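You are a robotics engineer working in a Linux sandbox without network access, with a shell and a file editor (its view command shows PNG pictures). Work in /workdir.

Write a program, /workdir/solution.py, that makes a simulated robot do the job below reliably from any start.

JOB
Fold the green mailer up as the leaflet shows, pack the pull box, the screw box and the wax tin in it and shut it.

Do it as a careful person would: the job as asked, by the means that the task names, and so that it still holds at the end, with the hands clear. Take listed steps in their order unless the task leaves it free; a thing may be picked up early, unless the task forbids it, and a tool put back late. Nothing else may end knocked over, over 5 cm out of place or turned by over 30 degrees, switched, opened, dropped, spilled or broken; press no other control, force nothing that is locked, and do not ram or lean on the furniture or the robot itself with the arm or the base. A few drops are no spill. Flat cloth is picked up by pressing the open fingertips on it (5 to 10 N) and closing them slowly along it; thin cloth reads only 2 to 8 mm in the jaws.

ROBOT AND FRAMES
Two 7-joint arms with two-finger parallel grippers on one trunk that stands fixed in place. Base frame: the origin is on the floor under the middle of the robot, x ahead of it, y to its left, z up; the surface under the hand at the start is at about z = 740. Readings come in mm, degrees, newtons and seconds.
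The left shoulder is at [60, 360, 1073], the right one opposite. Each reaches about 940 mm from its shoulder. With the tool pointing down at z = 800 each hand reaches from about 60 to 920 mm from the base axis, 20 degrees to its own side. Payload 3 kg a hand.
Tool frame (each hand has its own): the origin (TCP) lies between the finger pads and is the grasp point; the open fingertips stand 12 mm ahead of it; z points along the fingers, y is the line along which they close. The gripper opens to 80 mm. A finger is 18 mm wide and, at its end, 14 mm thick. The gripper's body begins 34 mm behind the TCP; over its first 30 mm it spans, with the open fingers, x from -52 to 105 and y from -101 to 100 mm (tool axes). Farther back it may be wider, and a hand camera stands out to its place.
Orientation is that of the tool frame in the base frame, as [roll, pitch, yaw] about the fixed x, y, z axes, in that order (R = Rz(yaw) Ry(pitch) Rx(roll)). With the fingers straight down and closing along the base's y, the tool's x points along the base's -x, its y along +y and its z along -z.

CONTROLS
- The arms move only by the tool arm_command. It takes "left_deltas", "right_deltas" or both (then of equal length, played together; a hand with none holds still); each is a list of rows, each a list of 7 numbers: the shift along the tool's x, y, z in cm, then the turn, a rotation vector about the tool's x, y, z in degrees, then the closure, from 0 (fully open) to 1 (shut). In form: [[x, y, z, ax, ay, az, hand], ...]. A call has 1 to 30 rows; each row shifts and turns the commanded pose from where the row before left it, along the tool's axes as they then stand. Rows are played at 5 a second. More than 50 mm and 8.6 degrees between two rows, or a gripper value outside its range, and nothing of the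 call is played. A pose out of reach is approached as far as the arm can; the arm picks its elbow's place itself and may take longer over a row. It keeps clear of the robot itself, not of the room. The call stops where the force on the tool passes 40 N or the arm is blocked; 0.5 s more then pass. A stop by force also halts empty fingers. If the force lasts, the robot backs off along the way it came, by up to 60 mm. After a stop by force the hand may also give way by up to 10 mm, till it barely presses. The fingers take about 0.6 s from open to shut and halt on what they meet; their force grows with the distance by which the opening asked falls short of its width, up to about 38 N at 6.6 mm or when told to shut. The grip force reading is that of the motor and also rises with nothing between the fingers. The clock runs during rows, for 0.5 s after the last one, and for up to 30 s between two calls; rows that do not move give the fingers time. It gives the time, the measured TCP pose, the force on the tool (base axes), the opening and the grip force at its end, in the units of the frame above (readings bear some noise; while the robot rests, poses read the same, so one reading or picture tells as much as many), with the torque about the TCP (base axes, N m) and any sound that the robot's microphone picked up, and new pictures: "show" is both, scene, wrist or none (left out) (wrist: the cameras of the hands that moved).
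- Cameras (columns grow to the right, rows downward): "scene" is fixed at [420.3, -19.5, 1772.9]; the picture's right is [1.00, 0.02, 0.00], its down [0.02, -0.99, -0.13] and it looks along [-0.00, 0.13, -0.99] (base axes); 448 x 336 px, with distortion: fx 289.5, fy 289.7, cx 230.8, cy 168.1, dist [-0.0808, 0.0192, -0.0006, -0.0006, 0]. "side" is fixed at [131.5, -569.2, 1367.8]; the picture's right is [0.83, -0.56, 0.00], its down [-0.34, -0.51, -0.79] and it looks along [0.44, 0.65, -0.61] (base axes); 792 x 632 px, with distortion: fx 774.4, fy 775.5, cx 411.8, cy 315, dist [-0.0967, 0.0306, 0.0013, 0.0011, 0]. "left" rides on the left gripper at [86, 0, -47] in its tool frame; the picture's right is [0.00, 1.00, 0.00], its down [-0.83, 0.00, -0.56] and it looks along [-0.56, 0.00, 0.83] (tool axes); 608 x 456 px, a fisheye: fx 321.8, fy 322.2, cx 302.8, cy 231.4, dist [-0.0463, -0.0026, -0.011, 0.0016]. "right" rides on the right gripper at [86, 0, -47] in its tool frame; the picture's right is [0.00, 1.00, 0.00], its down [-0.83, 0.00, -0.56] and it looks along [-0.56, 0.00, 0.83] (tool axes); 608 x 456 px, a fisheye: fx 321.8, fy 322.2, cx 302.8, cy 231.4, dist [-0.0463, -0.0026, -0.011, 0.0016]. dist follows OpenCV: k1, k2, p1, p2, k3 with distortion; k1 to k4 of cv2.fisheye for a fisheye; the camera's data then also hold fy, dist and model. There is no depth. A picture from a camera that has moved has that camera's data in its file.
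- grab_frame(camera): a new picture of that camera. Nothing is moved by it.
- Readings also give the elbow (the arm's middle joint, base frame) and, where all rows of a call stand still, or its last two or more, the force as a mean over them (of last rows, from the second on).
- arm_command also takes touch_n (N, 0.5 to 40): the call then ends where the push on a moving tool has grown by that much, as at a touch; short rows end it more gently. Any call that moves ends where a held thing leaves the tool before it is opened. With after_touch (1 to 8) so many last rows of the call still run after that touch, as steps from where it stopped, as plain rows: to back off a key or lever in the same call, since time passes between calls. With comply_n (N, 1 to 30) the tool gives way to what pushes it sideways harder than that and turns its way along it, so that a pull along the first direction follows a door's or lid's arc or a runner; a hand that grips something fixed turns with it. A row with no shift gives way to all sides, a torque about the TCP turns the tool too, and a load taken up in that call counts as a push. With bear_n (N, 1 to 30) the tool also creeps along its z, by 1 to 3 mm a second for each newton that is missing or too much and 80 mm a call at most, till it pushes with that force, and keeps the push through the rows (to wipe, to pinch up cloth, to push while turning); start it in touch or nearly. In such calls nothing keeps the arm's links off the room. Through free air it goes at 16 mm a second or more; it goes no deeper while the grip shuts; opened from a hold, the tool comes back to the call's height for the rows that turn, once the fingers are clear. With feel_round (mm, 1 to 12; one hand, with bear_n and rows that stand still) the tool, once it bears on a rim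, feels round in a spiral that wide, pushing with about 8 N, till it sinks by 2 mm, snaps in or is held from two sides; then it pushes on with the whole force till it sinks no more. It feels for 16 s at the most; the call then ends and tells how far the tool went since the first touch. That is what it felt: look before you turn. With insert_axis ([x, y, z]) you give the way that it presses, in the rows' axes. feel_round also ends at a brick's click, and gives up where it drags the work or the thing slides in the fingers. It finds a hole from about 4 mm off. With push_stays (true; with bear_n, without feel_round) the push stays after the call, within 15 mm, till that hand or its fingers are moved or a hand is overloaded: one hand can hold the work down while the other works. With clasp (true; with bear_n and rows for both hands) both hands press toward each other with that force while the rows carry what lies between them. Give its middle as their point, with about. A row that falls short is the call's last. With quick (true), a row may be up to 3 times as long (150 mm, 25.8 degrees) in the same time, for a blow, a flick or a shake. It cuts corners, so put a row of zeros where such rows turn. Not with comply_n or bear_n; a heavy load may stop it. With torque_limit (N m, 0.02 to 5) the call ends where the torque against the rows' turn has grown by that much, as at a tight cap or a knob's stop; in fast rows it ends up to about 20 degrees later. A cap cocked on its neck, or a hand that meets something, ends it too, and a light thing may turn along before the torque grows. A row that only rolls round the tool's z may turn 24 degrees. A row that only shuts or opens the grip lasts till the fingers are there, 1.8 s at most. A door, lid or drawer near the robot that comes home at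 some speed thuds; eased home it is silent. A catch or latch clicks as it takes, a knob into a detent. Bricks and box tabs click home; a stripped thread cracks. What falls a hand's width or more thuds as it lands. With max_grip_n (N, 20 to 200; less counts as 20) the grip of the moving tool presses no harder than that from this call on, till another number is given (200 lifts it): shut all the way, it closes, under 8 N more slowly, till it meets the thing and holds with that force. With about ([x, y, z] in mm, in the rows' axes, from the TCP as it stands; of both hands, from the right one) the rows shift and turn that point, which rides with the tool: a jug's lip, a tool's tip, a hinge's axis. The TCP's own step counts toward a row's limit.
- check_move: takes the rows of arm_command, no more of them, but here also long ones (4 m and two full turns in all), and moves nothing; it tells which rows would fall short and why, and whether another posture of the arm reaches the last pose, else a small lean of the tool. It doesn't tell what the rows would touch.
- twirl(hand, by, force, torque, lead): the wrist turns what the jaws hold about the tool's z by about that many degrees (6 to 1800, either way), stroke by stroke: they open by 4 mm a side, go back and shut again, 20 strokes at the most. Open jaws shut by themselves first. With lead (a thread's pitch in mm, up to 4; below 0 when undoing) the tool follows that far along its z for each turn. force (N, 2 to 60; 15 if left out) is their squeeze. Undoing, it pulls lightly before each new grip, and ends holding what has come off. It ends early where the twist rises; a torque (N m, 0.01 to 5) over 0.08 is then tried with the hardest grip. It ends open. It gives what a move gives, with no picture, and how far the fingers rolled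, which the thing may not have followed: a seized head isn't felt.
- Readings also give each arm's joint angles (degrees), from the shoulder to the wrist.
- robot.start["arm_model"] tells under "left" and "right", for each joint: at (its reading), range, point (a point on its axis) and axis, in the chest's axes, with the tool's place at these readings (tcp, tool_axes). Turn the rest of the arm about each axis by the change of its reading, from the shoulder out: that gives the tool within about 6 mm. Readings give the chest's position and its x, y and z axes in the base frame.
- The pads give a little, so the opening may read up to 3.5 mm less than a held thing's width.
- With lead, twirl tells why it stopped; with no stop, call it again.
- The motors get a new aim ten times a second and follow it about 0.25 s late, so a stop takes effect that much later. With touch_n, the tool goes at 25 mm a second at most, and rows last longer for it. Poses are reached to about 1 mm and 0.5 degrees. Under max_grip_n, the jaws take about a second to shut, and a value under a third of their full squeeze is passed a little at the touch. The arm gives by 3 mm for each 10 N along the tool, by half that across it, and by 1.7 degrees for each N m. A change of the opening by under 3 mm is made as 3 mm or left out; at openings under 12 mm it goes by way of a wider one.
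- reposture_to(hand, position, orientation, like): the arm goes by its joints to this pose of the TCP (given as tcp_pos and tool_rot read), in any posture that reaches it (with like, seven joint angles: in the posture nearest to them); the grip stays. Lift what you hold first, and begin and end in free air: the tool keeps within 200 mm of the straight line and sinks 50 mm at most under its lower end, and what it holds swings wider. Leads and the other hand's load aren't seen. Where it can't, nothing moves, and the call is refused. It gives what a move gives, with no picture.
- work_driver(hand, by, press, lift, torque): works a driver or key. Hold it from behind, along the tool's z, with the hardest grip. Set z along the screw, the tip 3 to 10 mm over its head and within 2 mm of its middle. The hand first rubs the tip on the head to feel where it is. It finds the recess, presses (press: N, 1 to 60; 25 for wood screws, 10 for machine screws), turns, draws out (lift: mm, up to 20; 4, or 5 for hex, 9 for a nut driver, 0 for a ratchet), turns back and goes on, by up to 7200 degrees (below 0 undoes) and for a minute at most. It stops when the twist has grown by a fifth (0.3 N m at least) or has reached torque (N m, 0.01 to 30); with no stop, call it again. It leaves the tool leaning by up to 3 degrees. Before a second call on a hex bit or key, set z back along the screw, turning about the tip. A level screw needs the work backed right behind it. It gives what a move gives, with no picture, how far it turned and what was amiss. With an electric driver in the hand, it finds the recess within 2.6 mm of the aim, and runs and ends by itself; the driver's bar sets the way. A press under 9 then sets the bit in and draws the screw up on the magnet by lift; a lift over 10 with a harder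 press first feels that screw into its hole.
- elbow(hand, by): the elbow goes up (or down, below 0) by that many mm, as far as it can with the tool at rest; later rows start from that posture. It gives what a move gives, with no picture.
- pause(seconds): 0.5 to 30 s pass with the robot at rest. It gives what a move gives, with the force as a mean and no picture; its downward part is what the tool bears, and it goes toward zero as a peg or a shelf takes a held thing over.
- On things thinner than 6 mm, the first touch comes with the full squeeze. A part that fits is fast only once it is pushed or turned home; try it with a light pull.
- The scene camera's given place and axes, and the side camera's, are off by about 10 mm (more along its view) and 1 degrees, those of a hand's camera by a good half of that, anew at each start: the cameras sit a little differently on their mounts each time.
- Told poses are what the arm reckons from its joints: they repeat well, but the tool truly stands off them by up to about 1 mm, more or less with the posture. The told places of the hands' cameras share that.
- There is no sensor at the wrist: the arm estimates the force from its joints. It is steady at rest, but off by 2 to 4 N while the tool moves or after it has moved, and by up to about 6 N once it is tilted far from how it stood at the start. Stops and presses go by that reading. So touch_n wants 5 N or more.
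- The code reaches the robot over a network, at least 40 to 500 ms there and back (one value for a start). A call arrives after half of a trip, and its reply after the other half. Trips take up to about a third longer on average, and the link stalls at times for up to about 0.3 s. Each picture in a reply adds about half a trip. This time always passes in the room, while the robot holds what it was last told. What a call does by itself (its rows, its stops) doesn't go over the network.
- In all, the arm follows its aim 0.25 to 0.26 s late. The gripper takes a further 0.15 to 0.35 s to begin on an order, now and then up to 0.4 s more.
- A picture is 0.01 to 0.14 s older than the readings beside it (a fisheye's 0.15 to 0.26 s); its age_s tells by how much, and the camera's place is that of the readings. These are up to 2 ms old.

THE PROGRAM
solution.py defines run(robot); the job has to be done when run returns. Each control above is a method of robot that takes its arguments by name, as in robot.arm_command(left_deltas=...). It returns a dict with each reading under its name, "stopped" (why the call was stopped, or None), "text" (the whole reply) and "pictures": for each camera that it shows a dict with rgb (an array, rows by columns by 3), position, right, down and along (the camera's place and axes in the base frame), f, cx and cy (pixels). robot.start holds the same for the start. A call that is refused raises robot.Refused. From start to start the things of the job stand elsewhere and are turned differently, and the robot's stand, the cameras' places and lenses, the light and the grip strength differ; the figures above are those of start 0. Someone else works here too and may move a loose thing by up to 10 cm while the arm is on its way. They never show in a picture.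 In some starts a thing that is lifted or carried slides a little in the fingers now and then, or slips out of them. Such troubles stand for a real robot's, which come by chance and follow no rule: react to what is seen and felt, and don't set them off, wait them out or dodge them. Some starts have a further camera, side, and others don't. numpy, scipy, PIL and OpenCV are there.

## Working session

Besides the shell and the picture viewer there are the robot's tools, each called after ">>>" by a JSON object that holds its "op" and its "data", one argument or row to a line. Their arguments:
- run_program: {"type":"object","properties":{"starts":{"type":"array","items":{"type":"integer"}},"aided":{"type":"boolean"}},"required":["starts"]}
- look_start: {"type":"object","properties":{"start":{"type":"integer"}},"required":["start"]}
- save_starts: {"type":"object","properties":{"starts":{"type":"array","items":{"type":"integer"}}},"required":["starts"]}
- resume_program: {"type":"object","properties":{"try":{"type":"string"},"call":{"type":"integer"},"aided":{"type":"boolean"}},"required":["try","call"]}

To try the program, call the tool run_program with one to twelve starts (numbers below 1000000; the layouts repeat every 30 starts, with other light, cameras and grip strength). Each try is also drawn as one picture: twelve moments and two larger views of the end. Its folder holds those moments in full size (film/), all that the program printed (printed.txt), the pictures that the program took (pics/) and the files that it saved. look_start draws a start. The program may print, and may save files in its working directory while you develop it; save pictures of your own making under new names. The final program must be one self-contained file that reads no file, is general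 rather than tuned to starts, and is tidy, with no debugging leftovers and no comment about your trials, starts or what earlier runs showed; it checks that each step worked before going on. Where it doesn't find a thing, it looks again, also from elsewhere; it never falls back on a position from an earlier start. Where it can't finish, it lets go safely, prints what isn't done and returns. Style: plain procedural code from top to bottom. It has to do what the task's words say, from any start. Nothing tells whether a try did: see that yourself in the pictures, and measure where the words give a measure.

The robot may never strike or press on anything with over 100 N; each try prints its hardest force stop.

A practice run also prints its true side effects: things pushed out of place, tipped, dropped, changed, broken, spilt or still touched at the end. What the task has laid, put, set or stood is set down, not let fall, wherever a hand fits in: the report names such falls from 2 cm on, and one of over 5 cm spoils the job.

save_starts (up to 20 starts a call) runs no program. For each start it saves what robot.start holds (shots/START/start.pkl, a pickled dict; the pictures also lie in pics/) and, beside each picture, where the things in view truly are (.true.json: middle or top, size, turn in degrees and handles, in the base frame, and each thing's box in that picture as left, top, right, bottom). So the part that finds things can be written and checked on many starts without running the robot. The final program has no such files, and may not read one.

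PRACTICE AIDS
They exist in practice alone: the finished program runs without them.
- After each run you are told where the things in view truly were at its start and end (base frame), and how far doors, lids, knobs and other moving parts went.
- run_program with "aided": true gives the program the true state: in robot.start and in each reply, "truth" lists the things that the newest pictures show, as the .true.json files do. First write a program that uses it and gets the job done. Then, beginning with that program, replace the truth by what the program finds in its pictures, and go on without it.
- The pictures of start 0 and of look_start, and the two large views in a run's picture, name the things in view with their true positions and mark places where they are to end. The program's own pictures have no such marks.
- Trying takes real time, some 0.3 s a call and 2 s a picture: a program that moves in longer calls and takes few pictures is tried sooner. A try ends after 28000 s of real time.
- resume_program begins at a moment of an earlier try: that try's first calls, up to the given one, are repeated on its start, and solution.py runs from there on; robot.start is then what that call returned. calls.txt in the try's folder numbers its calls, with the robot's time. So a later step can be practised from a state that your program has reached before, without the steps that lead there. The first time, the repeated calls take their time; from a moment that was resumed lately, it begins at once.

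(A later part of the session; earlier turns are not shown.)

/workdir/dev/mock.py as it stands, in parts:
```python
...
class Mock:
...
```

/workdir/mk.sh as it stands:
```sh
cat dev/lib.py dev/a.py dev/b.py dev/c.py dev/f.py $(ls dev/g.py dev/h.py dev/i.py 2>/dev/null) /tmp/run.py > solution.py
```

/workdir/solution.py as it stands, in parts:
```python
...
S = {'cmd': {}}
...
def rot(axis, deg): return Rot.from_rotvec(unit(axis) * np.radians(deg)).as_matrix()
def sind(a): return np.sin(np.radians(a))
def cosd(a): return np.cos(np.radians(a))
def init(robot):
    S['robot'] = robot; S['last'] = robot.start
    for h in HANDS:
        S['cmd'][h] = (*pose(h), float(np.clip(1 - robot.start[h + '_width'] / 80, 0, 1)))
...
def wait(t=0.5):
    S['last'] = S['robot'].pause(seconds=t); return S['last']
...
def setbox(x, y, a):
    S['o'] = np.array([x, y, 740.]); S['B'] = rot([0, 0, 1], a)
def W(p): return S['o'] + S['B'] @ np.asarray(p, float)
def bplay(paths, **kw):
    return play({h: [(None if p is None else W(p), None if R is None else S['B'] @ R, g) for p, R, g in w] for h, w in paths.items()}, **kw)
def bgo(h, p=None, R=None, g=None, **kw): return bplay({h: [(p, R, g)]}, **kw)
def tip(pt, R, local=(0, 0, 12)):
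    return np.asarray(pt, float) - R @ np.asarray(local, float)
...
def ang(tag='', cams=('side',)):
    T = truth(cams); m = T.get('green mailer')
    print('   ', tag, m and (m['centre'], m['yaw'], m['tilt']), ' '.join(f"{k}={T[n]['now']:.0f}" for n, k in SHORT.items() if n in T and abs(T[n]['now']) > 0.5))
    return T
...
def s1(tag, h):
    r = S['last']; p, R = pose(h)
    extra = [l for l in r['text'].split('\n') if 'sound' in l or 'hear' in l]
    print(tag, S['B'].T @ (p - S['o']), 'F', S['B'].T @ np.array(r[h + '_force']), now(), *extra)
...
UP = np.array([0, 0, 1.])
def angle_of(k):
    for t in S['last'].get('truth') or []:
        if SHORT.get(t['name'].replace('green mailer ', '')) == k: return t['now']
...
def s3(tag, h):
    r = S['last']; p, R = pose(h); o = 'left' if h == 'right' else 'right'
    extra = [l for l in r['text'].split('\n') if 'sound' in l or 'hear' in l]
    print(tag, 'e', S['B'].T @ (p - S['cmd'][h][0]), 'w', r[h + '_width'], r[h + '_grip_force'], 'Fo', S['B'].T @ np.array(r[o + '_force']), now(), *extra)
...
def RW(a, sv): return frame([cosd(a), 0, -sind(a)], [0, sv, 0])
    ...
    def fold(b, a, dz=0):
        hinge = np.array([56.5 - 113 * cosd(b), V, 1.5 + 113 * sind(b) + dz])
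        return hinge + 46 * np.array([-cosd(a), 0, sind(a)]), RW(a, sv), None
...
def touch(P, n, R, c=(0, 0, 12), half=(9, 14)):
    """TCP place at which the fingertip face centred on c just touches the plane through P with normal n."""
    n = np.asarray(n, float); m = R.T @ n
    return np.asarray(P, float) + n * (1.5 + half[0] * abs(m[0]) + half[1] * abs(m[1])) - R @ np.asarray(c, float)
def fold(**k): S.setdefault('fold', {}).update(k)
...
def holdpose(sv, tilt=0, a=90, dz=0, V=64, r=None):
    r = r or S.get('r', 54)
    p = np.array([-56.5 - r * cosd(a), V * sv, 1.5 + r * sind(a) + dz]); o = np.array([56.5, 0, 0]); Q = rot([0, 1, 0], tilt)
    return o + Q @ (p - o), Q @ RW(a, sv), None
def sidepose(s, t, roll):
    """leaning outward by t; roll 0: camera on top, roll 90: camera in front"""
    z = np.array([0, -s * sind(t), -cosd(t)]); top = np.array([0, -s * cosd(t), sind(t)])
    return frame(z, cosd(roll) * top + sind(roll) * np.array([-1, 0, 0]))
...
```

```bash
cd /workdir; ls runs/033_start2 runs/033_start2/film runs/033_start2/pics | head -60; cat dev/geo.py; cat /tmp/dry.py; cat dev/mock.py; ls view
```

```text
runs/033_start2:
calls.txt
film
film.png
pics
printed.txt
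solution.py

runs/033_start2/film:
00_427s.png
01_427s.png
02_427s.png
03_451s.png
04_451s.png
05_451s.png
06_451s.png
07_451s.png
08_451s.png
09_451s.png
10_451s.png
11_451s.png

runs/033_start2/pics:
182_side.json
182_side.png
"""Offline clearance checker and kinematic mock robot."""
import numpy as np, pickle
from scipy.spatial.transform import Rotation as Rot
def rotm(axis, deg): return Rot.from_rotvec(np.asarray(axis, float) * np.radians(deg)).as_matrix()
# name: (parent, hinge point, outward direction, box u0,u1,v0,v1)
PAN = {'base': (None, None, None, (-56.5, 56.5, -93.5, 93.5)),
       'FW': ('base', (-56.5, 0), (-1, 0), (-114.5, -56.5, -90.5, 90.5)),
       'BW': ('base', (56.5, 0), (1, 0), (56.5, 115.5, -90.5, 90.5)),
       'LID': ('BW', (115.5, 0), (1, 0), (115.5, 225, -82, 82)),
       'TF': ('LID', (225, 0), (1, 0), (225, 278, -78, 78))}
for k, s in (('L', 1), ('R', -1)):
    def vv(a, b): return tuple(sorted((s * a, s * b)))
    PAN[k + 'fe'] = ('FW', (0, s * 90), (0, s), (-112, -59, *vv(90, 142)))
    PAN[k + 'be'] = ('BW', (0, s * 90), (0, s), (59, 112, *vv(90, 142)))
    PAN[k + 'wg'] = ('LID', (0, s * 82), (0, s), (130, 215, *vv(82, 132)))
    PAN[k + 'ow'] = ('base', (0, s * 93.5), (0, s), (-58, 58, *vv(93.5, 153)))
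    PAN[k + 'wt'] = (k + 'ow', (0, s * 153), (0, s), (-55, 55, *vv(153, 160)))
    PAN[k + 'iw'] = (k + 'wt', (0, s * 160), (0, s), (-53, 53, *vv(160, 216)))
def panels(fold):
    T = {'base': (np.eye(3), np.zeros(3))}
    for n, (par, h, o, b) in PAN.items():
        if par:
            R = rotm(np.cross([*o, 0], [0, 0, 1]), fold.get(n, 0)); h = np.array([*h, 1.5])
            Rp, tp = T[par]; T[n] = (Rp @ R, Rp @ (h - R @ h) + tp)
    return {n: (R, t, np.array([PAN[n][3][0], PAN[n][3][2], 0.]), np.array([PAN[n][3][1], PAN[n][3][3], 3.])) for n, (R, t) in T.items()}
def handboxes(w):
    B = {'body': ((-21, -101, -100), (21, 101, -35)), 'block': ((-52, -17, -80), (-21, 17, -44)),
         'stalk': ((21, -6, -100), (55, 6, -78)), 'stalk2': ((55, -6, -90), (85, 6, -66)), 'cam': ((76, -14, -84), (113, 14, -48)),
         'flange': ((-33, -33, -115), (33, 33, -90)), 'wrist': ((-46, -46, -260), (46, 46, -115))}
    for n, s in (('+', 1), ('-', -1)):
        for m, (a, b, z0, z1) in (('tip', (0, 14, -6, 12)), ('mid', (2, 20, -14, -6)), ('root', (2, 26, -35, -14))):
            y = sorted((s * (w / 2 + a), s * (w / 2 + b))); B[m + n] = ((-9.5, y[0], z0), (9.5, y[1], z1))
    return {n: (np.array(a, float), np.array(b, float)) for n, (a, b) in B.items()}
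def surf(lo, hi, d=7):
    ax = [np.linspace(a, b, max(2, int(np.ceil((b - a) / d)) + 1)) for a, b in zip(lo, hi)]
    P = np.stack(np.meshgrid(*ax, indexing='ij'), -1).reshape(-1, 3)
    on = (np.isclose(P, lo) | np.isclose(P, hi)).sum(1)
    return P[on >= 2] if np.prod(hi - lo) > 2e5 and 0 else P[on >= 1]
def sdf(P, lo, hi):
    q = np.abs(P - (lo + hi) / 2) - (hi - lo) / 2
_c = {}
def pts(lo, hi):
    k = (*np.round(hi - lo, 1),)
    if k not in _c: _c[k] = surf(np.zeros(3), hi - lo, 5 if max(hi - lo) < 60 else 8)
    return _c[k] + lo
def dist(A, B, far=30):
    Ra, ta, la, ha = A; Rb, tb, lb, hb = B
    ca = Ra @ (la + ha) / 2 + ta
    if sdf((Rb.T @ (ca - tb))[None], lb, hb)[0] - np.linalg.norm(ha - la) / 2 > far: return far
    R = Rb.T @ Ra; t = Rb.T @ (ta - tb)
    return min(sdf(pts(la, ha) @ R.T + t, lb, hb).min(), sdf((pts(lb, hb) - t) @ R, la, ha).min())
def hand(p, R, w): return {n: (R, np.asarray(p, float), a, b) for n, (a, b) in handboxes(w).items()}
def clear(hands, fold=None, lim=8, skip=()):
    """hands: {name: (p,R,w)} in the box frame"""
    H = {h: hand(*v) for h, v in hands.items()}; out = {}
    P = panels(fold) if fold is not None else {}
    for h, parts in H.items():
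        for n, A in parts.items():
            z = (pts(A[2], A[3]) @ A[0].T + A[1])[:, 2].min()
            if not n.startswith('tip') and z < lim: out[f'{h[0]}.{n}/table'] = z
            if n.startswith('tip') and z < -.5: out[f'{h[0]}.{n}/table'] = z
            for m, B in P.items():
                if m in skip and n[:3] in ('tip', 'mid', 'roo'): continue
                d = dist(A, B)
                if d < (lim if n[:3] not in ('tip', 'mid', 'roo') else 3): out[f'{h[0]}.{n}/{m}'] = d
    if len(H) == 2:
        a, b = H.values()
        for n, A in a.items():
            for m, B in b.items():
                d = dist(A, B)
                if d < lim + 4: out[f'{n}><{m}'] = d
    return out
def show(tag, out): print(tag, ' '.join(f'{k}={v:.0f}' for k, v in sorted(out.items(), key=lambda kv: kv[1])[:10]))
import sys; sys.path[:0]=['/workdir','/workdir/dev']
from solution import *; from mock import Mock
setbox(429,2,0)
run(Mock(S,{'left':(W([-5,300,200]),sidepose(1,10,90),1.),'right':(W([-62,20,85]),RW(90,-1),0.)}))
import numpy as np
from scipy.spatial.transform import Rotation as Rot
import geo
class Mock:
    class Refused(Exception): pass
    def __init__(s, S, poses, lim=6):
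        s.S = S; s.P = {h: [np.array(p, float), R, g] for h, (p, R, g) in poses.items()}; s.t = 0; s.lim = lim; s.start = s.reply()
    def reply(s):
        r = {'time_s': round(s.t, 1), 'stopped': None, 'text': '', 'truth': []}
        for h, (p, R, g) in s.P.items():
            r.update({h + '_tcp_pos': p.copy(), h + '_tool_rot': Rot.from_matrix(R).as_euler('xyz', degrees=True), h + '_force': [0, 0, 0], h + '_torque': [0, 0, 0], h + '_width': 80 * (1 - g), h + '_grip_force': 5})
        return r
    def pause(s, seconds): s.t += seconds; return s.reply()
    def grab_frame(s, camera): return s.reply()
    def arm_command(s, **kw):
        rows = {h: kw[h + '_deltas'] for h in s.P if h + '_deltas' in kw}; worst = {}
        for i in range(len(next(iter(rows.values())))):
            for h in rows:
                d = rows[h][i]; p, R, g = s.P[h]
                s.P[h] = [p + R @ np.array(d[:3]) * 10, R @ Rot.from_rotvec(np.radians(d[3:6])).as_matrix(), d[6]]
            s.t += .2
            B, o = s.S['B'], s.S['o']
            out = geo.clear({h: (B.T @ (p - o), B.T @ R, max(80 * (1 - g), 0)) for h, (p, R, g) in s.P.items()}, s.S.get('fold'), s.lim, s.S.get('skip', ()))
            for k, v in out.items():
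                if v < worst.get(k, (99, 0))[0]: worst[k] = (v, i)
        if worst: print('      !', ' '.join(f'{k}={v:.0f}@{i}' for k, (v, i) in sorted(worst.items(), key=lambda kv: kv[1])[:7]))
        return s.reply()
b0.png
b1.png
c.png
h.png
leaf0.png
leaf1.png
scenes0.png
scenes1.png
```

```bash
cd /workdir; cat shots/2/pics/*scene*.true.json | python3 -c "
import json,sys
d=json.load(sys.stdin)
for t in (d if isinstance(d,list) else d.get('things',d)): print(json.dumps(t)[:420])
"
```

```text
{"name": "green mailer", "centre": [380.0, 88.0, 741.0], "size": [186.0, 113.0, 3.0], "yaw": -95.0, "tilt": 0, "foot_top_z": [740.0, 743.0], "box": [176, 182, 248, 230]}
{"name": "pull box", "centre": [494.0, 335.0, 753.0], "size": [110.0, 48.0, 27.0], "yaw": -100.0, "tilt": 0, "foot_top_z": [740.0, 767.0], "box": [110, 150, 152, 175]}
{"name": "green mailer inside", "top": [384.0, 88.0, 743.0], "size": [142.0, 86.0], "yaw": -95.0}
{"name": "screw box", "centre": [386.0, -291.0, 748.0], "size": [56.0, 36.0, 17.0], "yaw": -98.0, "tilt": 0, "foot_top_z": [740.0, 757.0], "box": [336, 199, 358, 216]}
{"name": "wax tin", "centre": [480.0, -307.0, 749.0], "size": [49.0, 49.0, 18.0], "yaw": -96.0, "tilt": 0, "foot_top_z": [740.0, 758.0], "box": [342, 167, 359, 185]}
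{"name": "green mailer left lid wing", "centre": [560.0, 176.0, 741.0], "handles": [[573.0, 196.0, 741.0]], "moves": "turns", "axis": [1.0, -0.09, 0.0], "pivot": [555.0, 155.0, 741.0], "now": 0.0, "shut_open": [90.0, 0.0], "box": [178, 133, 197, 163]}
{"name": "green mailer left back ear", "centre": [474.0, 195.0, 741.0], "handles": [[472.0, 215.0, 741.0]], "moves": "turns", "axis": [1.0, -0.09, 0.0], "pivot": [474.0, 170.0, 741.0], "now": 0.0, "shut_open": [90.0, 0.0], "box": [168, 163, 188, 181]}
{"name": "green mailer left inner wall", "centre": [396.0, 276.0, 741.0], "handles": [[398.0, 297.0, 741.0]], "moves": "turns", "axis": [1.0, -0.09, 0.0], "pivot": [394.0, 247.0, 741.0], "now": 0.0, "shut_open": [90.0, 0.0], "box": [133, 178, 161, 216]}
{"name": "green mailer left wall top", "centre": [394.0, 244.0, 741.0], "moves": "turns", "axis": [1.0, -0.09, 0.0], "pivot": [393.0, 240.0, 741.0], "now": 0.0, "shut_open": [90.0, 0.0], "box": [153, 180, 163, 216]}
{"name": "green mailer left outer wall", "centre": [391.0, 211.0, 741.0], "moves": "turns", "axis": [1.0, -0.09, 0.0], "pivot": [388.0, 181.0, 741.0], "now": -0.0, "shut_open": [90.0, 0.0], "box": [155, 178, 183, 220]}
{"name": "green mailer lid", "centre": [550.0, 73.0, 741.0], "moves": "turns", "axis": [-0.09, -1.0, 0.0], "pivot": [495.0, 78.0, 741.0], "now": -0.0, "shut_open": [90.0, 0.0], "box": [191, 131, 251, 171]}
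{"name": "green mailer back wall", "centre": [466.0, 81.0, 741.0], "moves": "turns", "axis": [-0.09, -1.0, 0.0], "pivot": [436.0, 83.0, 741.0], "now": -0.0, "shut_open": [90.0, 0.0], "box": [185, 163, 249, 190]}
{"name": "green mailer tuck flap", "centre": [630.0, 66.0, 741.0], "handles": [[648.0, 65.0, 741.0]], "moves": "turns", "axis": [-0.09, -1.0, 0.0], "pivot": [604.0, 68.0, 741.0], "now": -0.0, "shut_open": [90.0, 0.0], "box": [199, 117, 250, 137]}
{"name": "green mailer left front ear", "centre": [306.0, 210.0, 741.0], "handles": [[311.0, 229.0, 741.0]], "moves": "turns", "axis": [1.0, -0.09, 0.0], "pivot": [301.0, 186.0, 741.0], "now": -0.0, "shut_open": [90.0, 0.0], "box": [156, 219, 177, 241]}
{"name": "green mailer right lid wing", "centre": [541.0, -30.0, 741.0], "handles": [[551.0, -51.0, 741.0]], "moves": "turns", "axis": [-1.0, 0.09, 0.0], "pivot": [541.0, -8.0, 741.0], "now": 0.0, "shut_open": [90.0, 0.0], "box": [246, 139, 266, 170]}
{"name": "mailer leaflet", "centre": [824.0, 32.0, 873.0], "size": [420.0, 193.0, 265.0], "yaw": -97.0, "tilt": 0, "foot_top_z": [740.0, 1005.0], "box": [166, -9, 322, 110]}
```

View /workdir/runs/033_start2/film.png

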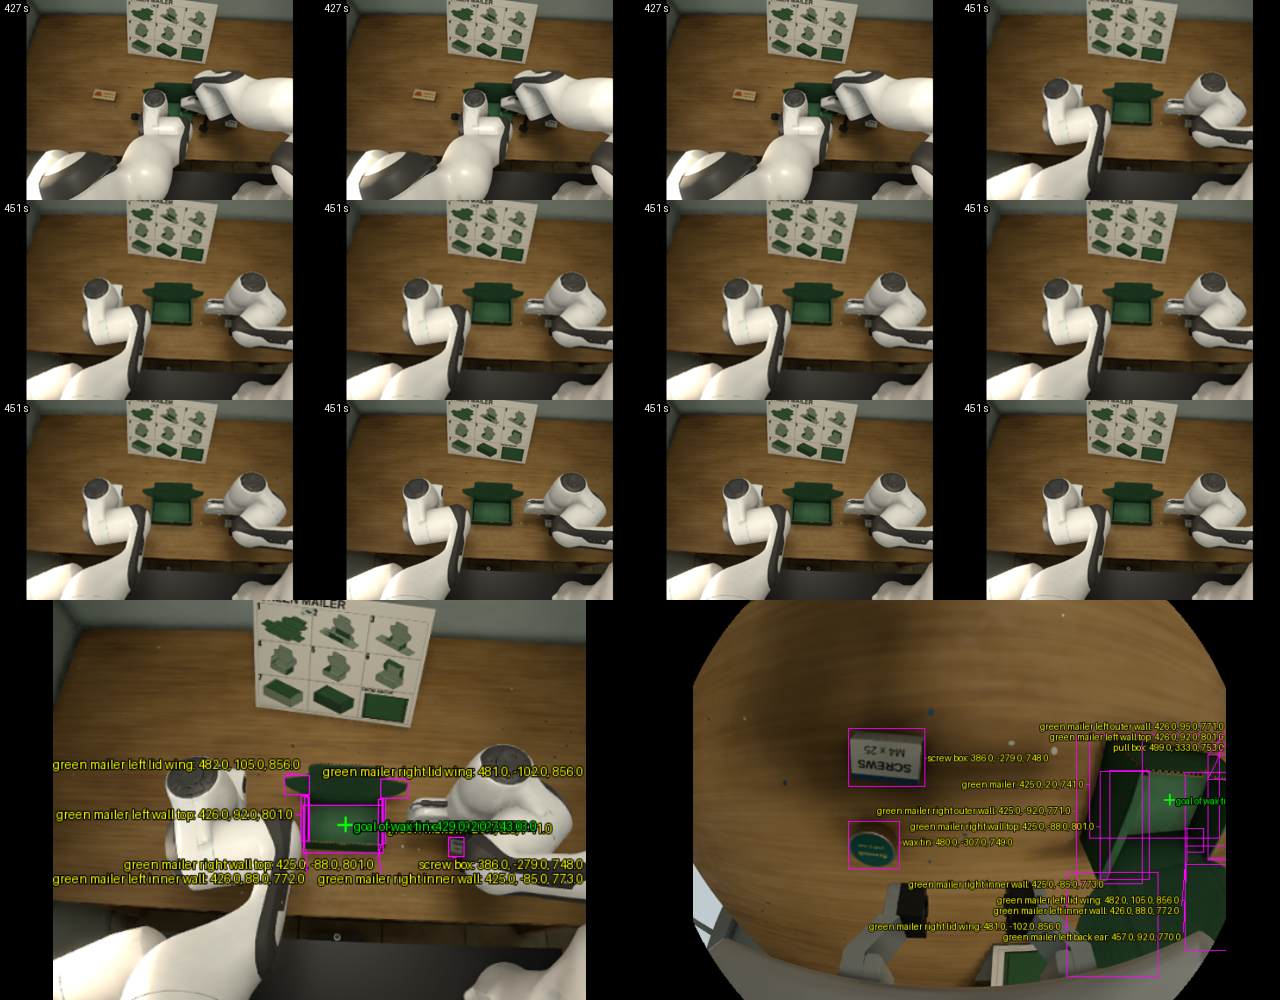

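View /workdir/view/leaf0.png

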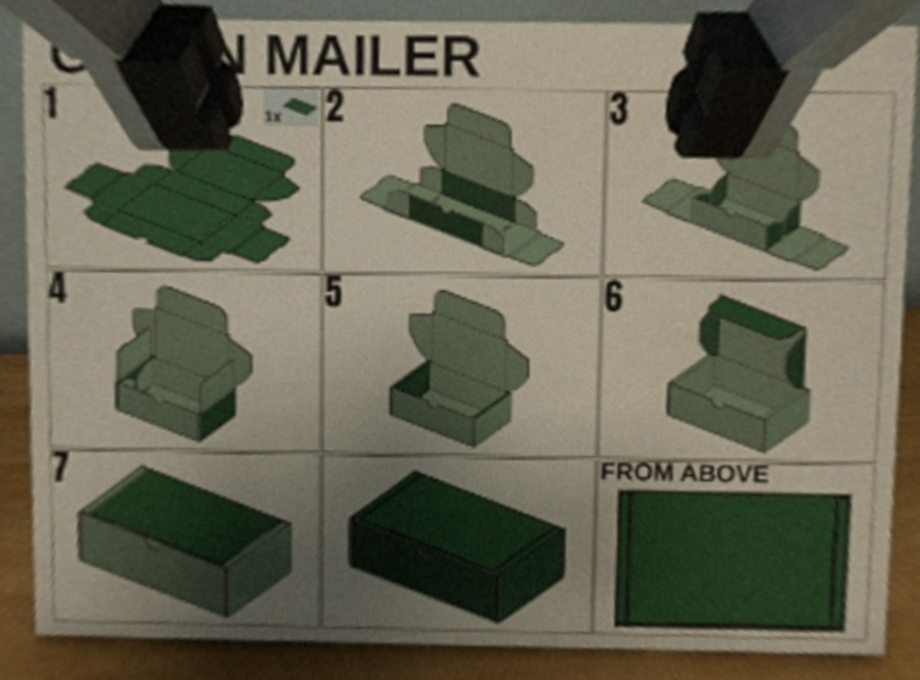

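```bash
cd /workdir; cat > dev/g.py <<'E'
def tray():
    fold(FW=90, BW=90, **{k + n: a for k in 'LR' for n, a in (('fe', 90), ('be', 90), ('ow', 90), ('wt', 90), ('iw', 90))})
    S['quiet'] = [k + n for k in 'LR' for n in ('fe', 'be', 'ow', 'wt', 'iw')]
def hold_front(H, sv, V=26):
    S['skip'] = ('FW',)
    p, R, _ = holdpose(sv, V=V, r=45); p = p + [0, 0, 0]
    bplay({H: [(p + [-25, 150 * sv, 120], R, .5), (p + [-12, 0, 60], R, None), (p + [-5, 0, 0], R, None), (p, R, 1.)]}); wait()
    bplay({H: [(p + [0, 0, -4], R, None)]}, step=2); s3('taken', H)
def drop_front(H, sv, V=26):
    p, R, _ = holdpose(sv, V=V, r=45)
    bplay({H: [(p, R, .5)] * 4 + [(p + [-10, 0, 50], R, None), (p + [-40, 200 * sv, 120], R, None)]}, step=20); s3('let go', H)
def wing(K, s, top=155):
    k = 'L' if s > 0 else 'R'; S['skip'] = (k + 'wg', 'FW')
    R = sidepose(s, 65, 90); o = 30; c = (0, s * 0, 12)
    low = R[:, 1][2] < 0
    c = (0, (o / 2 + 7) * (1 if low else -1), 12)
    def at(e, r=42, w=125): return touch([56.5 - r * sind(e), s * (82 + r * cosd(e)), w], [cosd(e), s * sind(e), 0], R, c, (9, 7)), R, None
    bplay({K: [(tip([0, s * 220, 150], R, c), R, 1 - o / 80), (tip([85, s * 200, 125], R, c), R, None), at(-25)]}); s3('behind', K)
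    for es in ((0, 15, 30), (45, 60), (75, 90), (105, 120), (130, 140), (148, top)):
        bplay({K: [at(e) for e in es]}, step=8); s3(f'wing {es[-1]}', K)
    wait(20); s3('dwell', K); fold(**{k + 'wg': 90})
    bplay({K: [at(e) for e in range(140, 59, -15)] + [(tip([0, s * 220, 150], R, c), R, None)]}, step=15); s3('released', K)
E
cat > /tmp/run.py <<'E'
def run(robot):
    init(robot); setbox(425, 2, 0); tray()
    hold_front('left', 1); wing('right', -1); drop_front('left', 1)
    if 'Mock' not in str(robot): ang()
E
sh mk.sh; cat > /tmp/dry.py <<'E'
import sys; sys.path[:0]=['/workdir','/workdir/dev']
from solution import *; from mock import Mock
setbox(425,2,0)
run(Mock(S,{'left':(W([-86,214,168]),RW(90,1),.5),'right':(W([-36,-220,150]),sidepose(-1,0,90),0.6)}))
E
python3 /tmp/dry.py
```

```text
taken e [0. 0. 0.] w 0.0 5 Fo [0. 0. 0.] None 
behind e [ 0. -0.  0.] w 30.0 5 Fo [0. 0. 0.] None 
wing 30 e [ 0. -0.  0.] w 30.0 5 Fo [0. 0. 0.] None 
wing 60 e [ 0. -0.  0.] w 30.0 5 Fo [0. 0. 0.] None 
      ! r.block/Rwg=-0@3
wing 90 e [ 0. -0.  0.] w 30.0 5 Fo [0. 0. 0.] None 
      ! r.block/Rwg=-5@2
wing 120 e [ 0. -0.  0.] w 30.0 5 Fo [0. 0. 0.] None 
      ! r.block/Rwg=-4@1
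wing 140 e [ 0. -0.  0.] w 30.0 5 Fo [0. 0. 0.] None 
      ! r.block/Rwg=-5@0 r.block/TF=5@1 r.body/Rwg=5@1 r.body/LID=5@1 r.body/TF=5@1
wing 155 e [ 0. -0.  0.] w 30.0 5 Fo [0. 0. 0.] None 
dwell e [ 0. -0.  0.] w 30.0 5 Fo [0. 0. 0.] None 
released e [-0. -0.  0.] w 30.0 5 Fo [0. 0. 0.] None 
let go e [-0.  0.  0.] w 40.0 5 Fo [0. 0. 0.] None 
```

>>> {"op": "resume_program", "data": {
  "try": "033_start2",
  "call": 138,
  "aided": true
}}

```text
start 2: the program ran to its end; ended at 498 s after 14 calls; force stops 0; side effects: none; picture: runs/034_start2/film.png
truly, at the start (base frame, mm): green mailer middle [380.0, 88.0, 741.0], turned -95.0 degrees; pull box middle [494.0, 335.0, 753.0], turned -100.0 degrees; green mailer inside top [384.0, 88.0, 743.0], turned -95.0 degrees; screw box middle [386.0, -291.0, 748.0], turned -98.0 degrees; wax tin middle [480.0, -307.0, 749.0], turned -96.0 degrees; green mailer left lid wing middle [560.0, 176.0, 741.0], turned to 0.0 degrees (shut 90.0, open 0.0); green mailer left back ear middle [474.0, 195.0, 741.0], turned to 0.0 degrees (shut 90.0, open 0.0); green mailer left inner wall middle [396.0, 276.0, 741.0], turned to 0.0 degrees (shut 90.0, open 0.0); green mailer left wall top middle [394.0, 244.0, 741.0], turned to 0.0 degrees (shut 90.0, open 0.0); green mailer left outer wall middle [391.0, 211.0, 741.0], turned to -0.0 degrees (shut 90.0, open 0.0); green mailer lid middle [550.0, 73.0, 741.0], turned to -0.0 degrees (shut 90.0, open 0.0); green mailer back wall middle [466.0, 81.0, 741.0], turned to -0.0 degrees (shut 90.0, open 0.0); green mailer tuck flap middle [630.0, 66.0, 741.0], turned to -0.0 degrees (shut 90.0, open 0.0); green mailer left front ear middle [306.0, 210.0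, 741.0], turned to -0.0 degrees (shut 90.0, open 0.0); green mailer right lid wing middle [541.0, -30.0, 741.0], turned to 0.0 degrees (shut 90.0, open 0.0); mailer leaflet middle [824.0, 32.0, 873.0], turned -97.0 degrees
truly, at the end (base frame, mm): green mailer middle [412.0, 2.0, 741.0], turned -90.0 degrees; pull box middle [499.0, 333.0, 753.0], turned -96.0 degrees; green mailer inside top [416.0, 2.0, 743.0], turned -90.0 degrees; screw box middle [386.0, -279.0, 748.0], turned -98.0 degrees; wax tin middle [480.0, -307.0, 749.0], turned -96.0 degrees; green mailer right lid wing middle [451.0, -81.0, 857.0], turned to 85.8 degrees (shut 90.0, open 0.0); green mailer right wall top middle [413.0, -88.0, 801.0], turned to 81.4 degrees (shut 90.0, open 0.0); green mailer left wall top middle [412.0, 93.0, 801.0], turned to 81.8 degrees (shut 90.0, open 0.0); green mailer right outer wall middle [413.0, -91.0, 771.0], turned to 89.6 degrees (shut 90.0, open 0.0); green mailer left lid wing middle [472.0, 106.0, 856.0], turned to 0.1 degrees (shut 90.0, open 0.0); green mailer right inner wall middle [413.0, -84.0, 773.0], turned to 97.9 degrees (shut 90.0, open 0.0); green mailer left outer wall middle [412.0, 96.0, 771.0], turned to 89.6 degrees (shut 90.0, open 0.0); green mailer left inner wall middle [412.0, 89.0, 772.0], turned to 97.5 degrees (shut 90.0, open 0.0); green mailer left back ear middle [444.0, 93.0, 770.0], turned to 89.5 degrees (shut 90.0, open 0.0); green mailer tuck flap middle [475.0, 3.0, 936.0], turned to 0.7 degrees (shut 90.0, open 0.0); green mailer lid middle [472.0, 3.0, 855.0], turned to -1.1 degrees (shut 90.0, open 0.0)
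truly, parts that move: green mailer left lid wing turns from 90 (shut) to 0 (open) degrees: 0 at the start, 0 to 0.1 on the way, 0.1 at the end; green mailer left back ear turns from 90 (shut) to 0 (open) degrees: 0 at the start, 0 to 89.5 on the way, 89.5 at the end; green mailer left inner wall turns from 90 (shut) to 0 (open) degrees: 0 at the start, 0 to 97.6 on the way, 97.5 at the end; green mailer left wall top turns from 90 (shut) to 0 (open) degrees: 0 at the start, 0 to 81.8 on the way, 81.8 at the end; green mailer left outer wall turns from 90 (shut) to 0 (open) degrees: -0 at the start, -0 to 89.6 on the way, 89.6 at the end; green mailer lid turns from 90 (shut) to 0 (open) degrees: -0 at the start, -4 to 7.4 on the way, -1.1 at the end; green mailer back wall turns from 90 (shut) to 0 (open) degrees: -0 at the start, -0 to 91.3 on the way, 89.1 at the end; green mailer tuck flap turns from 90 (shut) to 0 (open) degrees: -0 at the start, -0 to 0.7 on the way, 0.7 at the end
taken e [-0.8 -0.1  2.7] w 2.5 33.4 Fo [1.7 1.3 0.1] ([424.0, 2.0, 741.0], -90.0, 0) FW=90.0 BW=90.2
behind e [-0.6 -0.6 -0.3] w 29.1 0.0 Fo [-2.6  1.2  8.3] ([424.0, 2.0, 742.0], -90.0, 0) FW=90.1 BW=90.2
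wing 30 e [ 0.1 -0.7 -0. ] w 29.1 0.1 Fo [-3.4  2.4  8.8] ([424.0, 2.0, 743.0], -90.0, 1) FW=90.9 BW=91.3 LID=6.1 Rwg=11.3
wing 60 e [-0.1 -0.5 -0.2] w 29.3 0.3 Fo [-3.4  2.1  8.8] ([424.0, 2.0, 743.0], -90.0, 2) FW=91.2 BW=91.3 LID=7.4 Rwg=45.8
wing 90 e [-0.9 -0.6 -0. ] w 29.3 0.2 Fo [-1.   3.   8.4] ([425.0, 3.0, 742.0], -90.0, 1) FW=90.5 BW=91.1 Rwg=88.4
wing 120 e [-0.3 -0.5  0.6] w 29.3 0.1 Fo [-0.6  3.7  8. ] ([425.0, 3.0, 742.0], -90.0, 0) FW=89.7 BW=89.9 LID=-2.0 Rwg=114.9
wing 140 e [-1.4 -0.8  0.7] w 29.3 0.1 Fo [-0.8  3.   8.6] ([425.0, 3.0, 741.0], -90.0, 0) FW=89.7 BW=89.4 LID=-3.3 Rwg=130.6
wing 155 e [-0.9 -0.1  1. ] w 29.3 0.9 Fo [-0.7  3.1  8.3] ([425.0, 3.0, 741.0], -90.0, 0) FW=89.6 BW=89.1 LID=-4.0 Rwg=143.8
dwell e [-0.8 -0.2  0.9] w 29.1 0.1 Fo [0.4 2.4 7.7] ([426.0, 3.0, 741.0], -90.0, 0) FW=89.6 BW=89.0 LID=-4.0 Rwg=143.8
released e [-0.4  0.4  0.4] w 29.1 0.0 Fo [-1.3  2.7  9.8] ([425.0, 3.0, 742.0], -90.0, 0) FW=89.6 BW=89.1 LID=-1.5 Rwg=85.9
let go e [0.9 0.4 0.7] w 39.6 0.1 Fo [ 3.9 -0.9 -2.1] ([412.0, 2.0, 741.0], -90.0, 0) LID=-1.1 Rwg=85.8
     ([412.0, 2.0, 741.0], -90.0, 0) TF=1 Lbe=90 Low=90 Lwt=82 Liw=98 Rfe=90 Row=90 Rwt=81 Riw=98 Rwg=86
```

```bash
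cd /workdir; python3 - <<'E'
import re
s=open('dev/g.py').read()
s=s[:s.index('def drop_front')]+'''def drop_front(H, sv, V=26):
    p, R, _ = holdpose(sv, V=V, r=45)
    bplay({H: [(p, R, None), (p, R, .5), (p + [-5, 0, 50], R, None), (p + [-40, 200 * sv, 120], R, None)]}, step=20); s3('let go', H)
def wing(K, s, top=162):
    k = 'L' if s > 0 else 'R'; S['skip'] = (k + 'wg', 'FW')
    R = sidepose(s, 65, 90); o = 30
    c = (0, (o / 2 + 7) * (1 if R[2, 1] < 0 else -1), 12)
    def at(e, r=42, w=125):
        Q = rot(UP, s * np.interp(e, [90, 150], [0, 15])) @ R
        return touch([56.5 - r * sind(e), s * (82 + r * cosd(e)), w], [cosd(e), s * sind(e), 0], Q, c, (9, 7)), Q, None
    bplay({K: [(tip([0, s * 220, 150], R, c), R, 1 - o / 80), (tip([85, s * 200, 125], R, c), R, None), at(-25)]}); s3('behind', K)
    for es in ((0, 15, 30, 45, 60, 75, 90), (105, 120, 130, 140), (148, 155, top)):
        bplay({K: [at(e) for e in es]}, step=8); s3(f'wing {es[-1]}', K)
    wait(20); fold(**{k + 'wg': 90})
    bplay({K: [at(e) for e in range(140, 59, -15)] + [(tip([0, s * 220, 150], R, c), R, None)]}, step=15); s3('released', K)
def hold_side(H, s):
    S['skip'] = ('Lwt', 'Rwt', 'Low', 'Row', 'Liw', 'Riw', 'TF')
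    R = sidepose(s, 60, 0); E = (-9, 0, 12)
    bplay({H: [(tip([-30, 200 * s, 130], R, E), R, 1.), (tip([-30, 87 * s, 85], R, E), R, None)]})
    bgo(H, tip([-30, 87 * s, 62.5 - 5], R, E), step=3); s1('side', H)
def flap_pose(a, f, sv, r=42):
    crease = np.array([56.5 - 109.5 * sind(a), 35 * sv, 60.5 + 109.5 * cosd(a)])
    return crease + r * np.array([-sind(a + f), 0, cosd(a + f)]), RW(90 - a - f, sv) @ np.eye(3), None
def flap(K, sv):
    R = RW(90, sv)
    def at(a, f, r=42):
        crease = np.array([56.5 - 109.5 * sind(a), 35 * sv, 60.5 + 109.5 * cosd(a)])
        return crease + r * np.array([-sind(a + f), 0, cosd(a + f)]), rot([0, 1, 0], -(a + f)) @ R, None
    bplay({K: [([0, 220 * sv, 260], R, .4), at(0, 0, 90), at(0, 0), (None, None, 1.)]}); s3('flap', K)
    for a in (-15, -30, -45, -60, -75, -90, -105):
        bplay({K: [at(a + 10, -a - 10), at(a + 5, -a - 5), at(a, -a)]}, step=10); s3(f'lid {a}', K); print('   F', S['B'].T @ np.array(S['last'][K + '_force']), S['last'][K + '_torque'])
        if angle_of('LID') is not None and angle_of('LID') > a + 14: break
'''
open('dev/g.py','w').write(s)
E
cat > /tmp/run.py <<'E'
def run(robot):
    init(robot); setbox(412, 2, 0); tray(); fold(Rwg=86)
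    hold_front('right', -1); wing('left', 1); drop_front('right', -1)
    hold_side('left', 1); flap('right', -1)
E
sh mk.sh; cat > /tmp/dry.py <<'E'
import sys; sys.path[:0]=['/workdir','/workdir/dev']
from solution import *; from mock import Mock
setbox(412,2,0)
run(Mock(S,{'left':(W([-86,226,168]),RW(90,1),.5),'right':(W([0,-230,170]),sidepose(-1,65,90),0.6)}))
E
python3 /tmp/dry.py; tail -1 runs/034_start2/calls.txt
```

```text
      ! r.body/Rwg=1@19
taken e [0. 0. 0.] w 0.0 5 Fo [0. 0. 0.] None 
behind e [ 0.  0. -0.] w 30.0 5 Fo [0. 0. 0.] None 
      ! l.block/Lwg=-0@14
wing 90 e [ 0. -0. -0.] w 30.0 5 Fo [0. 0. 0.] None 
      ! l.block/Lwg=-5@3
wing 140 e [ 0. -0. -0.] w 30.0 5 Fo [0. 0. 0.] None 
      ! l.block/Lwg=-5@2 l.body/TF=3@2
wing 162 e [ 0. -0. -0.] w 30.0 5 Fo [0. 0. 0.] None 
      ! l.body/Lwg=-1@0
released e [-0.  0. -0.] w 30.0 5 Fo [0. 0. 0.] None 
      ! r.body/Rwg=-9@7
let go e [-0. -0.  0.] w 40.0 5 Fo [0. 0. 0.] None 
      ! l.tip-/Lfe=1@9 l.tip+/Lfe=1@9
side [-30.   92.9  71.3] F [0. 0. 0.] None 
      ! l.tip-/Lfe=1@0 l.tip+/Lfe=1@0
flap e [-0.  0.  0.] w 0.0 5 Fo [0. 0. 0.] None 
      ! l.tip-/Lfe=1@0 l.tip+/Lfe=1@0
lid -15 e [-0.  0.  0.] w 0.0 5 Fo [0. 0. 0.] None 
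   F [0. 0. 0.] [0, 0, 0]
      ! l.tip-/Lfe=1@0 l.tip+/Lfe=1@0
lid -30 e [-0.  0.  0.] w 0.0 5 Fo [0. 0. 0.] None 
   F [0. 0. 0.] [0, 0, 0]
      ! r.body/TF=-8@2 l.tip-/Lfe=1@0 l.tip+/Lfe=1@0
lid -45 e [-0.  0.  0.] w 0.0 5 Fo [0. 0. 0.] None 
   F [0. 0. 0.] [0, 0, 0]
      ! r.body/TF=-15@0 l.tip-/Lfe=1@0 l.tip+/Lfe=1@0
lid -60 e [-0.  0.  0.] w 0.0 5 Fo [0. 0. 0.] None 
   F [0. 0. 0.] [0, 0, 0]
      ! r.body/TF=-3@0 l.tip-/Lfe=1@0 l.tip+/Lfe=1@0 r.body/LID=3@2
lid -75 e [-0.  0.  0.] w 0.0 5 Fo [0. 0. 0.] None 
   F [0. 0. 0.] [0, 0, 0]
      ! l.tip-/Lfe=1@0 l.tip+/Lfe=1@0 r.body/LID=5@0 r.body/TF=5@0
lid -90 e [-0.  0.  0.] w 0.0 5 Fo [0. 0. 0.] None 
   F [0. 0. 0.] [0, 0, 0]
      ! l.tip-/Lfe=1@0 l.tip+/Lfe=1@0 r.body/LID=3@2 r.body/TF=3@2
lid -105 e [-0.  0.  0.] w 0.0 5 Fo [0. 0. 0.] None 
   F [0. 0. 0.] [0, 0, 0]
152 498.2 s grab_frame
```

```bash
cd /workdir; python3 - <<'E'
s=open('dev/g.py').read()
s=s.replace("[(p + [-25, 150 * sv, 120], R, .5), (p + [-12, 0, 60], R, None)","[(p + [-70, 190 * sv, 120], R, .5), (p + [-60, 0, 70], R, None), (p + [-12, 0, 50], R, None)")
s=s.replace("(p + [-40, 200 * sv, 120], R, None)]}, step=20)","(p + [-60, 0, 70], R, None), (p + [-70, 200 * sv, 120], R, None)]}, step=20)")
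open('dev/g.py','w').write(s)
E
sh mk.sh
```

```text
(no output)
```

>>> {"op": "resume_program", "data": {
  "try": "034_start2",
  "call": 152,
  "aided": true
}}

```text
start 2: the program ran to its end; ended at 565 s after 14 calls; force stops 0; side effects: none; picture: runs/035_start2/film.png
truly, at the start (base frame, mm): green mailer middle [380.0, 88.0, 741.0], turned -95.0 degrees; pull box middle [494.0, 335.0, 753.0], turned -100.0 degrees; green mailer inside top [384.0, 88.0, 743.0], turned -95.0 degrees; screw box middle [386.0, -291.0, 748.0], turned -98.0 degrees; wax tin middle [480.0, -307.0, 749.0], turned -96.0 degrees; green mailer left lid wing middle [560.0, 176.0, 741.0], turned to 0.0 degrees (shut 90.0, open 0.0); green mailer left back ear middle [474.0, 195.0, 741.0], turned to 0.0 degrees (shut 90.0, open 0.0); green mailer left inner wall middle [396.0, 276.0, 741.0], turned to 0.0 degrees (shut 90.0, open 0.0); green mailer left wall top middle [394.0, 244.0, 741.0], turned to 0.0 degrees (shut 90.0, open 0.0); green mailer left outer wall middle [391.0, 211.0, 741.0], turned to -0.0 degrees (shut 90.0, open 0.0); green mailer lid middle [550.0, 73.0, 741.0], turned to -0.0 degrees (shut 90.0, open 0.0); green mailer back wall middle [466.0, 81.0, 741.0], turned to -0.0 degrees (shut 90.0, open 0.0); green mailer tuck flap middle [630.0, 66.0, 741.0], turned to -0.0 degrees (shut 90.0, open 0.0); green mailer left front ear middle [306.0, 210.0, 741.0], turned to -0.0 degrees (shut 90.0, open 0.0); green mailer right lid wing middle [541.0, -30.0, 741.0], turned to 0.0 degrees (shut 90.0, open 0.0); mailer leaflet middle [824.0, 32.0, 873.0], turned -97.0 degrees
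truly, at the end (base frame, mm): green mailer middle [392.0, -65.0, 741.0], turned -75.0 degrees; pull box middle [499.0, 333.0, 753.0], turned -96.0 degrees; green mailer inside top [396.0, -64.0, 743.0], turned -75.0 degrees; screw box middle [386.0, -279.0, 748.0], turned -98.0 degrees; wax tin middle [480.0, -307.0, 749.0], turned -96.0 degrees; green mailer left lid wing middle [419.0, 49.0, 856.0], turned to -0.2 degrees (shut 90.0, open 0.0); green mailer left wall top middle [369.0, 22.0, 801.0], turned to 81.8 degrees (shut 90.0, open 0.0); green mailer left back ear middle [399.0, 30.0, 770.0], turned to 89.5 degrees (shut 90.0, open 0.0); green mailer left outer wall middle [368.0, 25.0, 771.0], turned to 89.6 degrees (shut 90.0, open 0.0); green mailer tuck flap middle [444.0, -51.0, 936.0], turned to 0.6 degrees (shut 90.0, open 0.0); green mailer left inner wall middle [370.0, 18.0, 772.0], turned to 97.4 degrees (shut 90.0, open 0.0); green mailer lid middle [446.0, -51.0, 855.0], turned to 0.9 degrees (shut 90.0, open 0.0); green mailer back wall middle [447.0, -51.0, 771.0], turned to 90.0 degrees (shut 90.0, open 0.0); green mailer front wall middle [337.0, -80.0, 771.0], turned to 89.5 degrees (shut 90.0, open 0.0); green mailer right lid wing middle [447.0, -137.0, 856.0], turned to 85.5 degrees (shut 90.0, open 0.0); green mailer right inner wall middle [414.0, -149.0, 773.0], turned to 97.8 degrees (shut 90.0, open 0.0)
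truly, parts that move: green mailer left lid wing turns from 90 (shut) to 0 (open) degrees: 0 at the start, -0.2 to 1.7 on the way, -0.2 at the end; green mailer left back ear turns from 90 (shut) to 0 (open) degrees: 0 at the start, 0 to 89.5 on the way, 89.5 at the end; green mailer left inner wall turns from 90 (shut) to 0 (open) degrees: 0 at the start, 0 to 97.6 on the way, 97.4 at the end; green mailer left wall top turns from 90 (shut) to 0 (open) degrees: 0 at the start, 0 to 81.8 on the way, 81.8 at the end; green mailer left outer wall turns from 90 (shut) to 0 (open) degrees: -0 at the start, -0 to 89.6 on the way, 89.6 at the end; green mailer lid turns from 90 (shut) to 0 (open) degrees: -0 at the start, -4 to 7.4 on the way, 0.9 at the end; green mailer back wall turns from 90 (shut) to 0 (open) degrees: -0 at the start, -0 to 91.3 on the way, 90 at the end; green mailer tuck flap turns from 90 (shut) to 0 (open) degrees: -0 at the start, -0 to 0.7 on the way, 0.6 at the end
  TEXT right hand out of reach, approached as far as the arm can: row 24 (row 24: the arm would meet the other arm; short by 16.0 mm and 0.0 degrees)
taken e [-51.8  -0.9  66.4] w 0.0 24.9 Fo [ 0.6  0.9 -0.2] ([412.0, 2.0, 741.0], -90.0, 0) FW=89.4 BW=89.0 LID=-1.1 Rwg=85.8
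behind e [-1.1 -0.2 -1. ] w 29.5 0.0 Fo [2.8 1.4 0. ] ([412.0, 2.0, 741.0], -90.0, 0) FW=89.4 LID=-1.1
wing 90 e [-0.8  0.4 -0.1] w 30.0 1.4 Fo [2.6 1.6 0.2] ([386.0, -33.0, 741.0], -78.0, 0) FW=89.4 LID=2.2 Lwg=1.7 Rwg=85.7
wing 140 e [-1.1  0.8  2.6] w 31.1 5.2 Fo [ 2.8  0.3 -0.1] ([390.0, -57.0, 742.0], -77.0, 1) FW=89.4 BW=90.0 Lwg=1.7
wing 162 e [-0.6  0.2  1.9] w 30.8 4.4 Fo [ 2.5  0.5 -0.3] ([392.0, -71.0, 746.0], -77.0, 5) FW=89.4 BW=90.0 Lwg=1.1
released e [-0.6  0.1  0.5] w 29.5 0.1 Fo [ 2.7  0.2 -0.1] ([392.0, -65.0, 741.0], -75.0, 0) FW=89.5 BW=90.0 Rwg=85.5
  TEXT right hand out of reach, approached as far as the arm can: row 18 (row 18: the arm would meet the robot's body; short by 5.0 mm and 0.0 degrees)
let go e [-50.4  21.6  60.6] w 40.0 0.0 Fo [-0.2  0.7  0.7] ([392.0, -65.0, 741.0], -75.0, 0) FW=89.5 Rwg=85.5
side [-30.8  93.2  70.7] F [1.3 2.1 0.9] ([392.0, -65.0, 741.0], -75.0, 0) FW=89.5 BW=90.0 Rwg=85.5
flap e [-50.4  21.5  60.5] w 0.0 25.6 Fo [0.8 2.  1. ] ([392.0, -65.0, 741.0], -75.0, 0) FW=89.5 BW=90.0 Rwg=85.5
lid -15 e [-50.6  21.5  59.9] w 0.0 25.7 Fo [0.8 2.  1.1] ([392.0, -65.0, 741.0], -75.0, 0) FW=89.5 BW=90.0 Rwg=85.5
   F [ 0.5 -0.5 -0.4] [0.06, 0.04, -0.18]
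```

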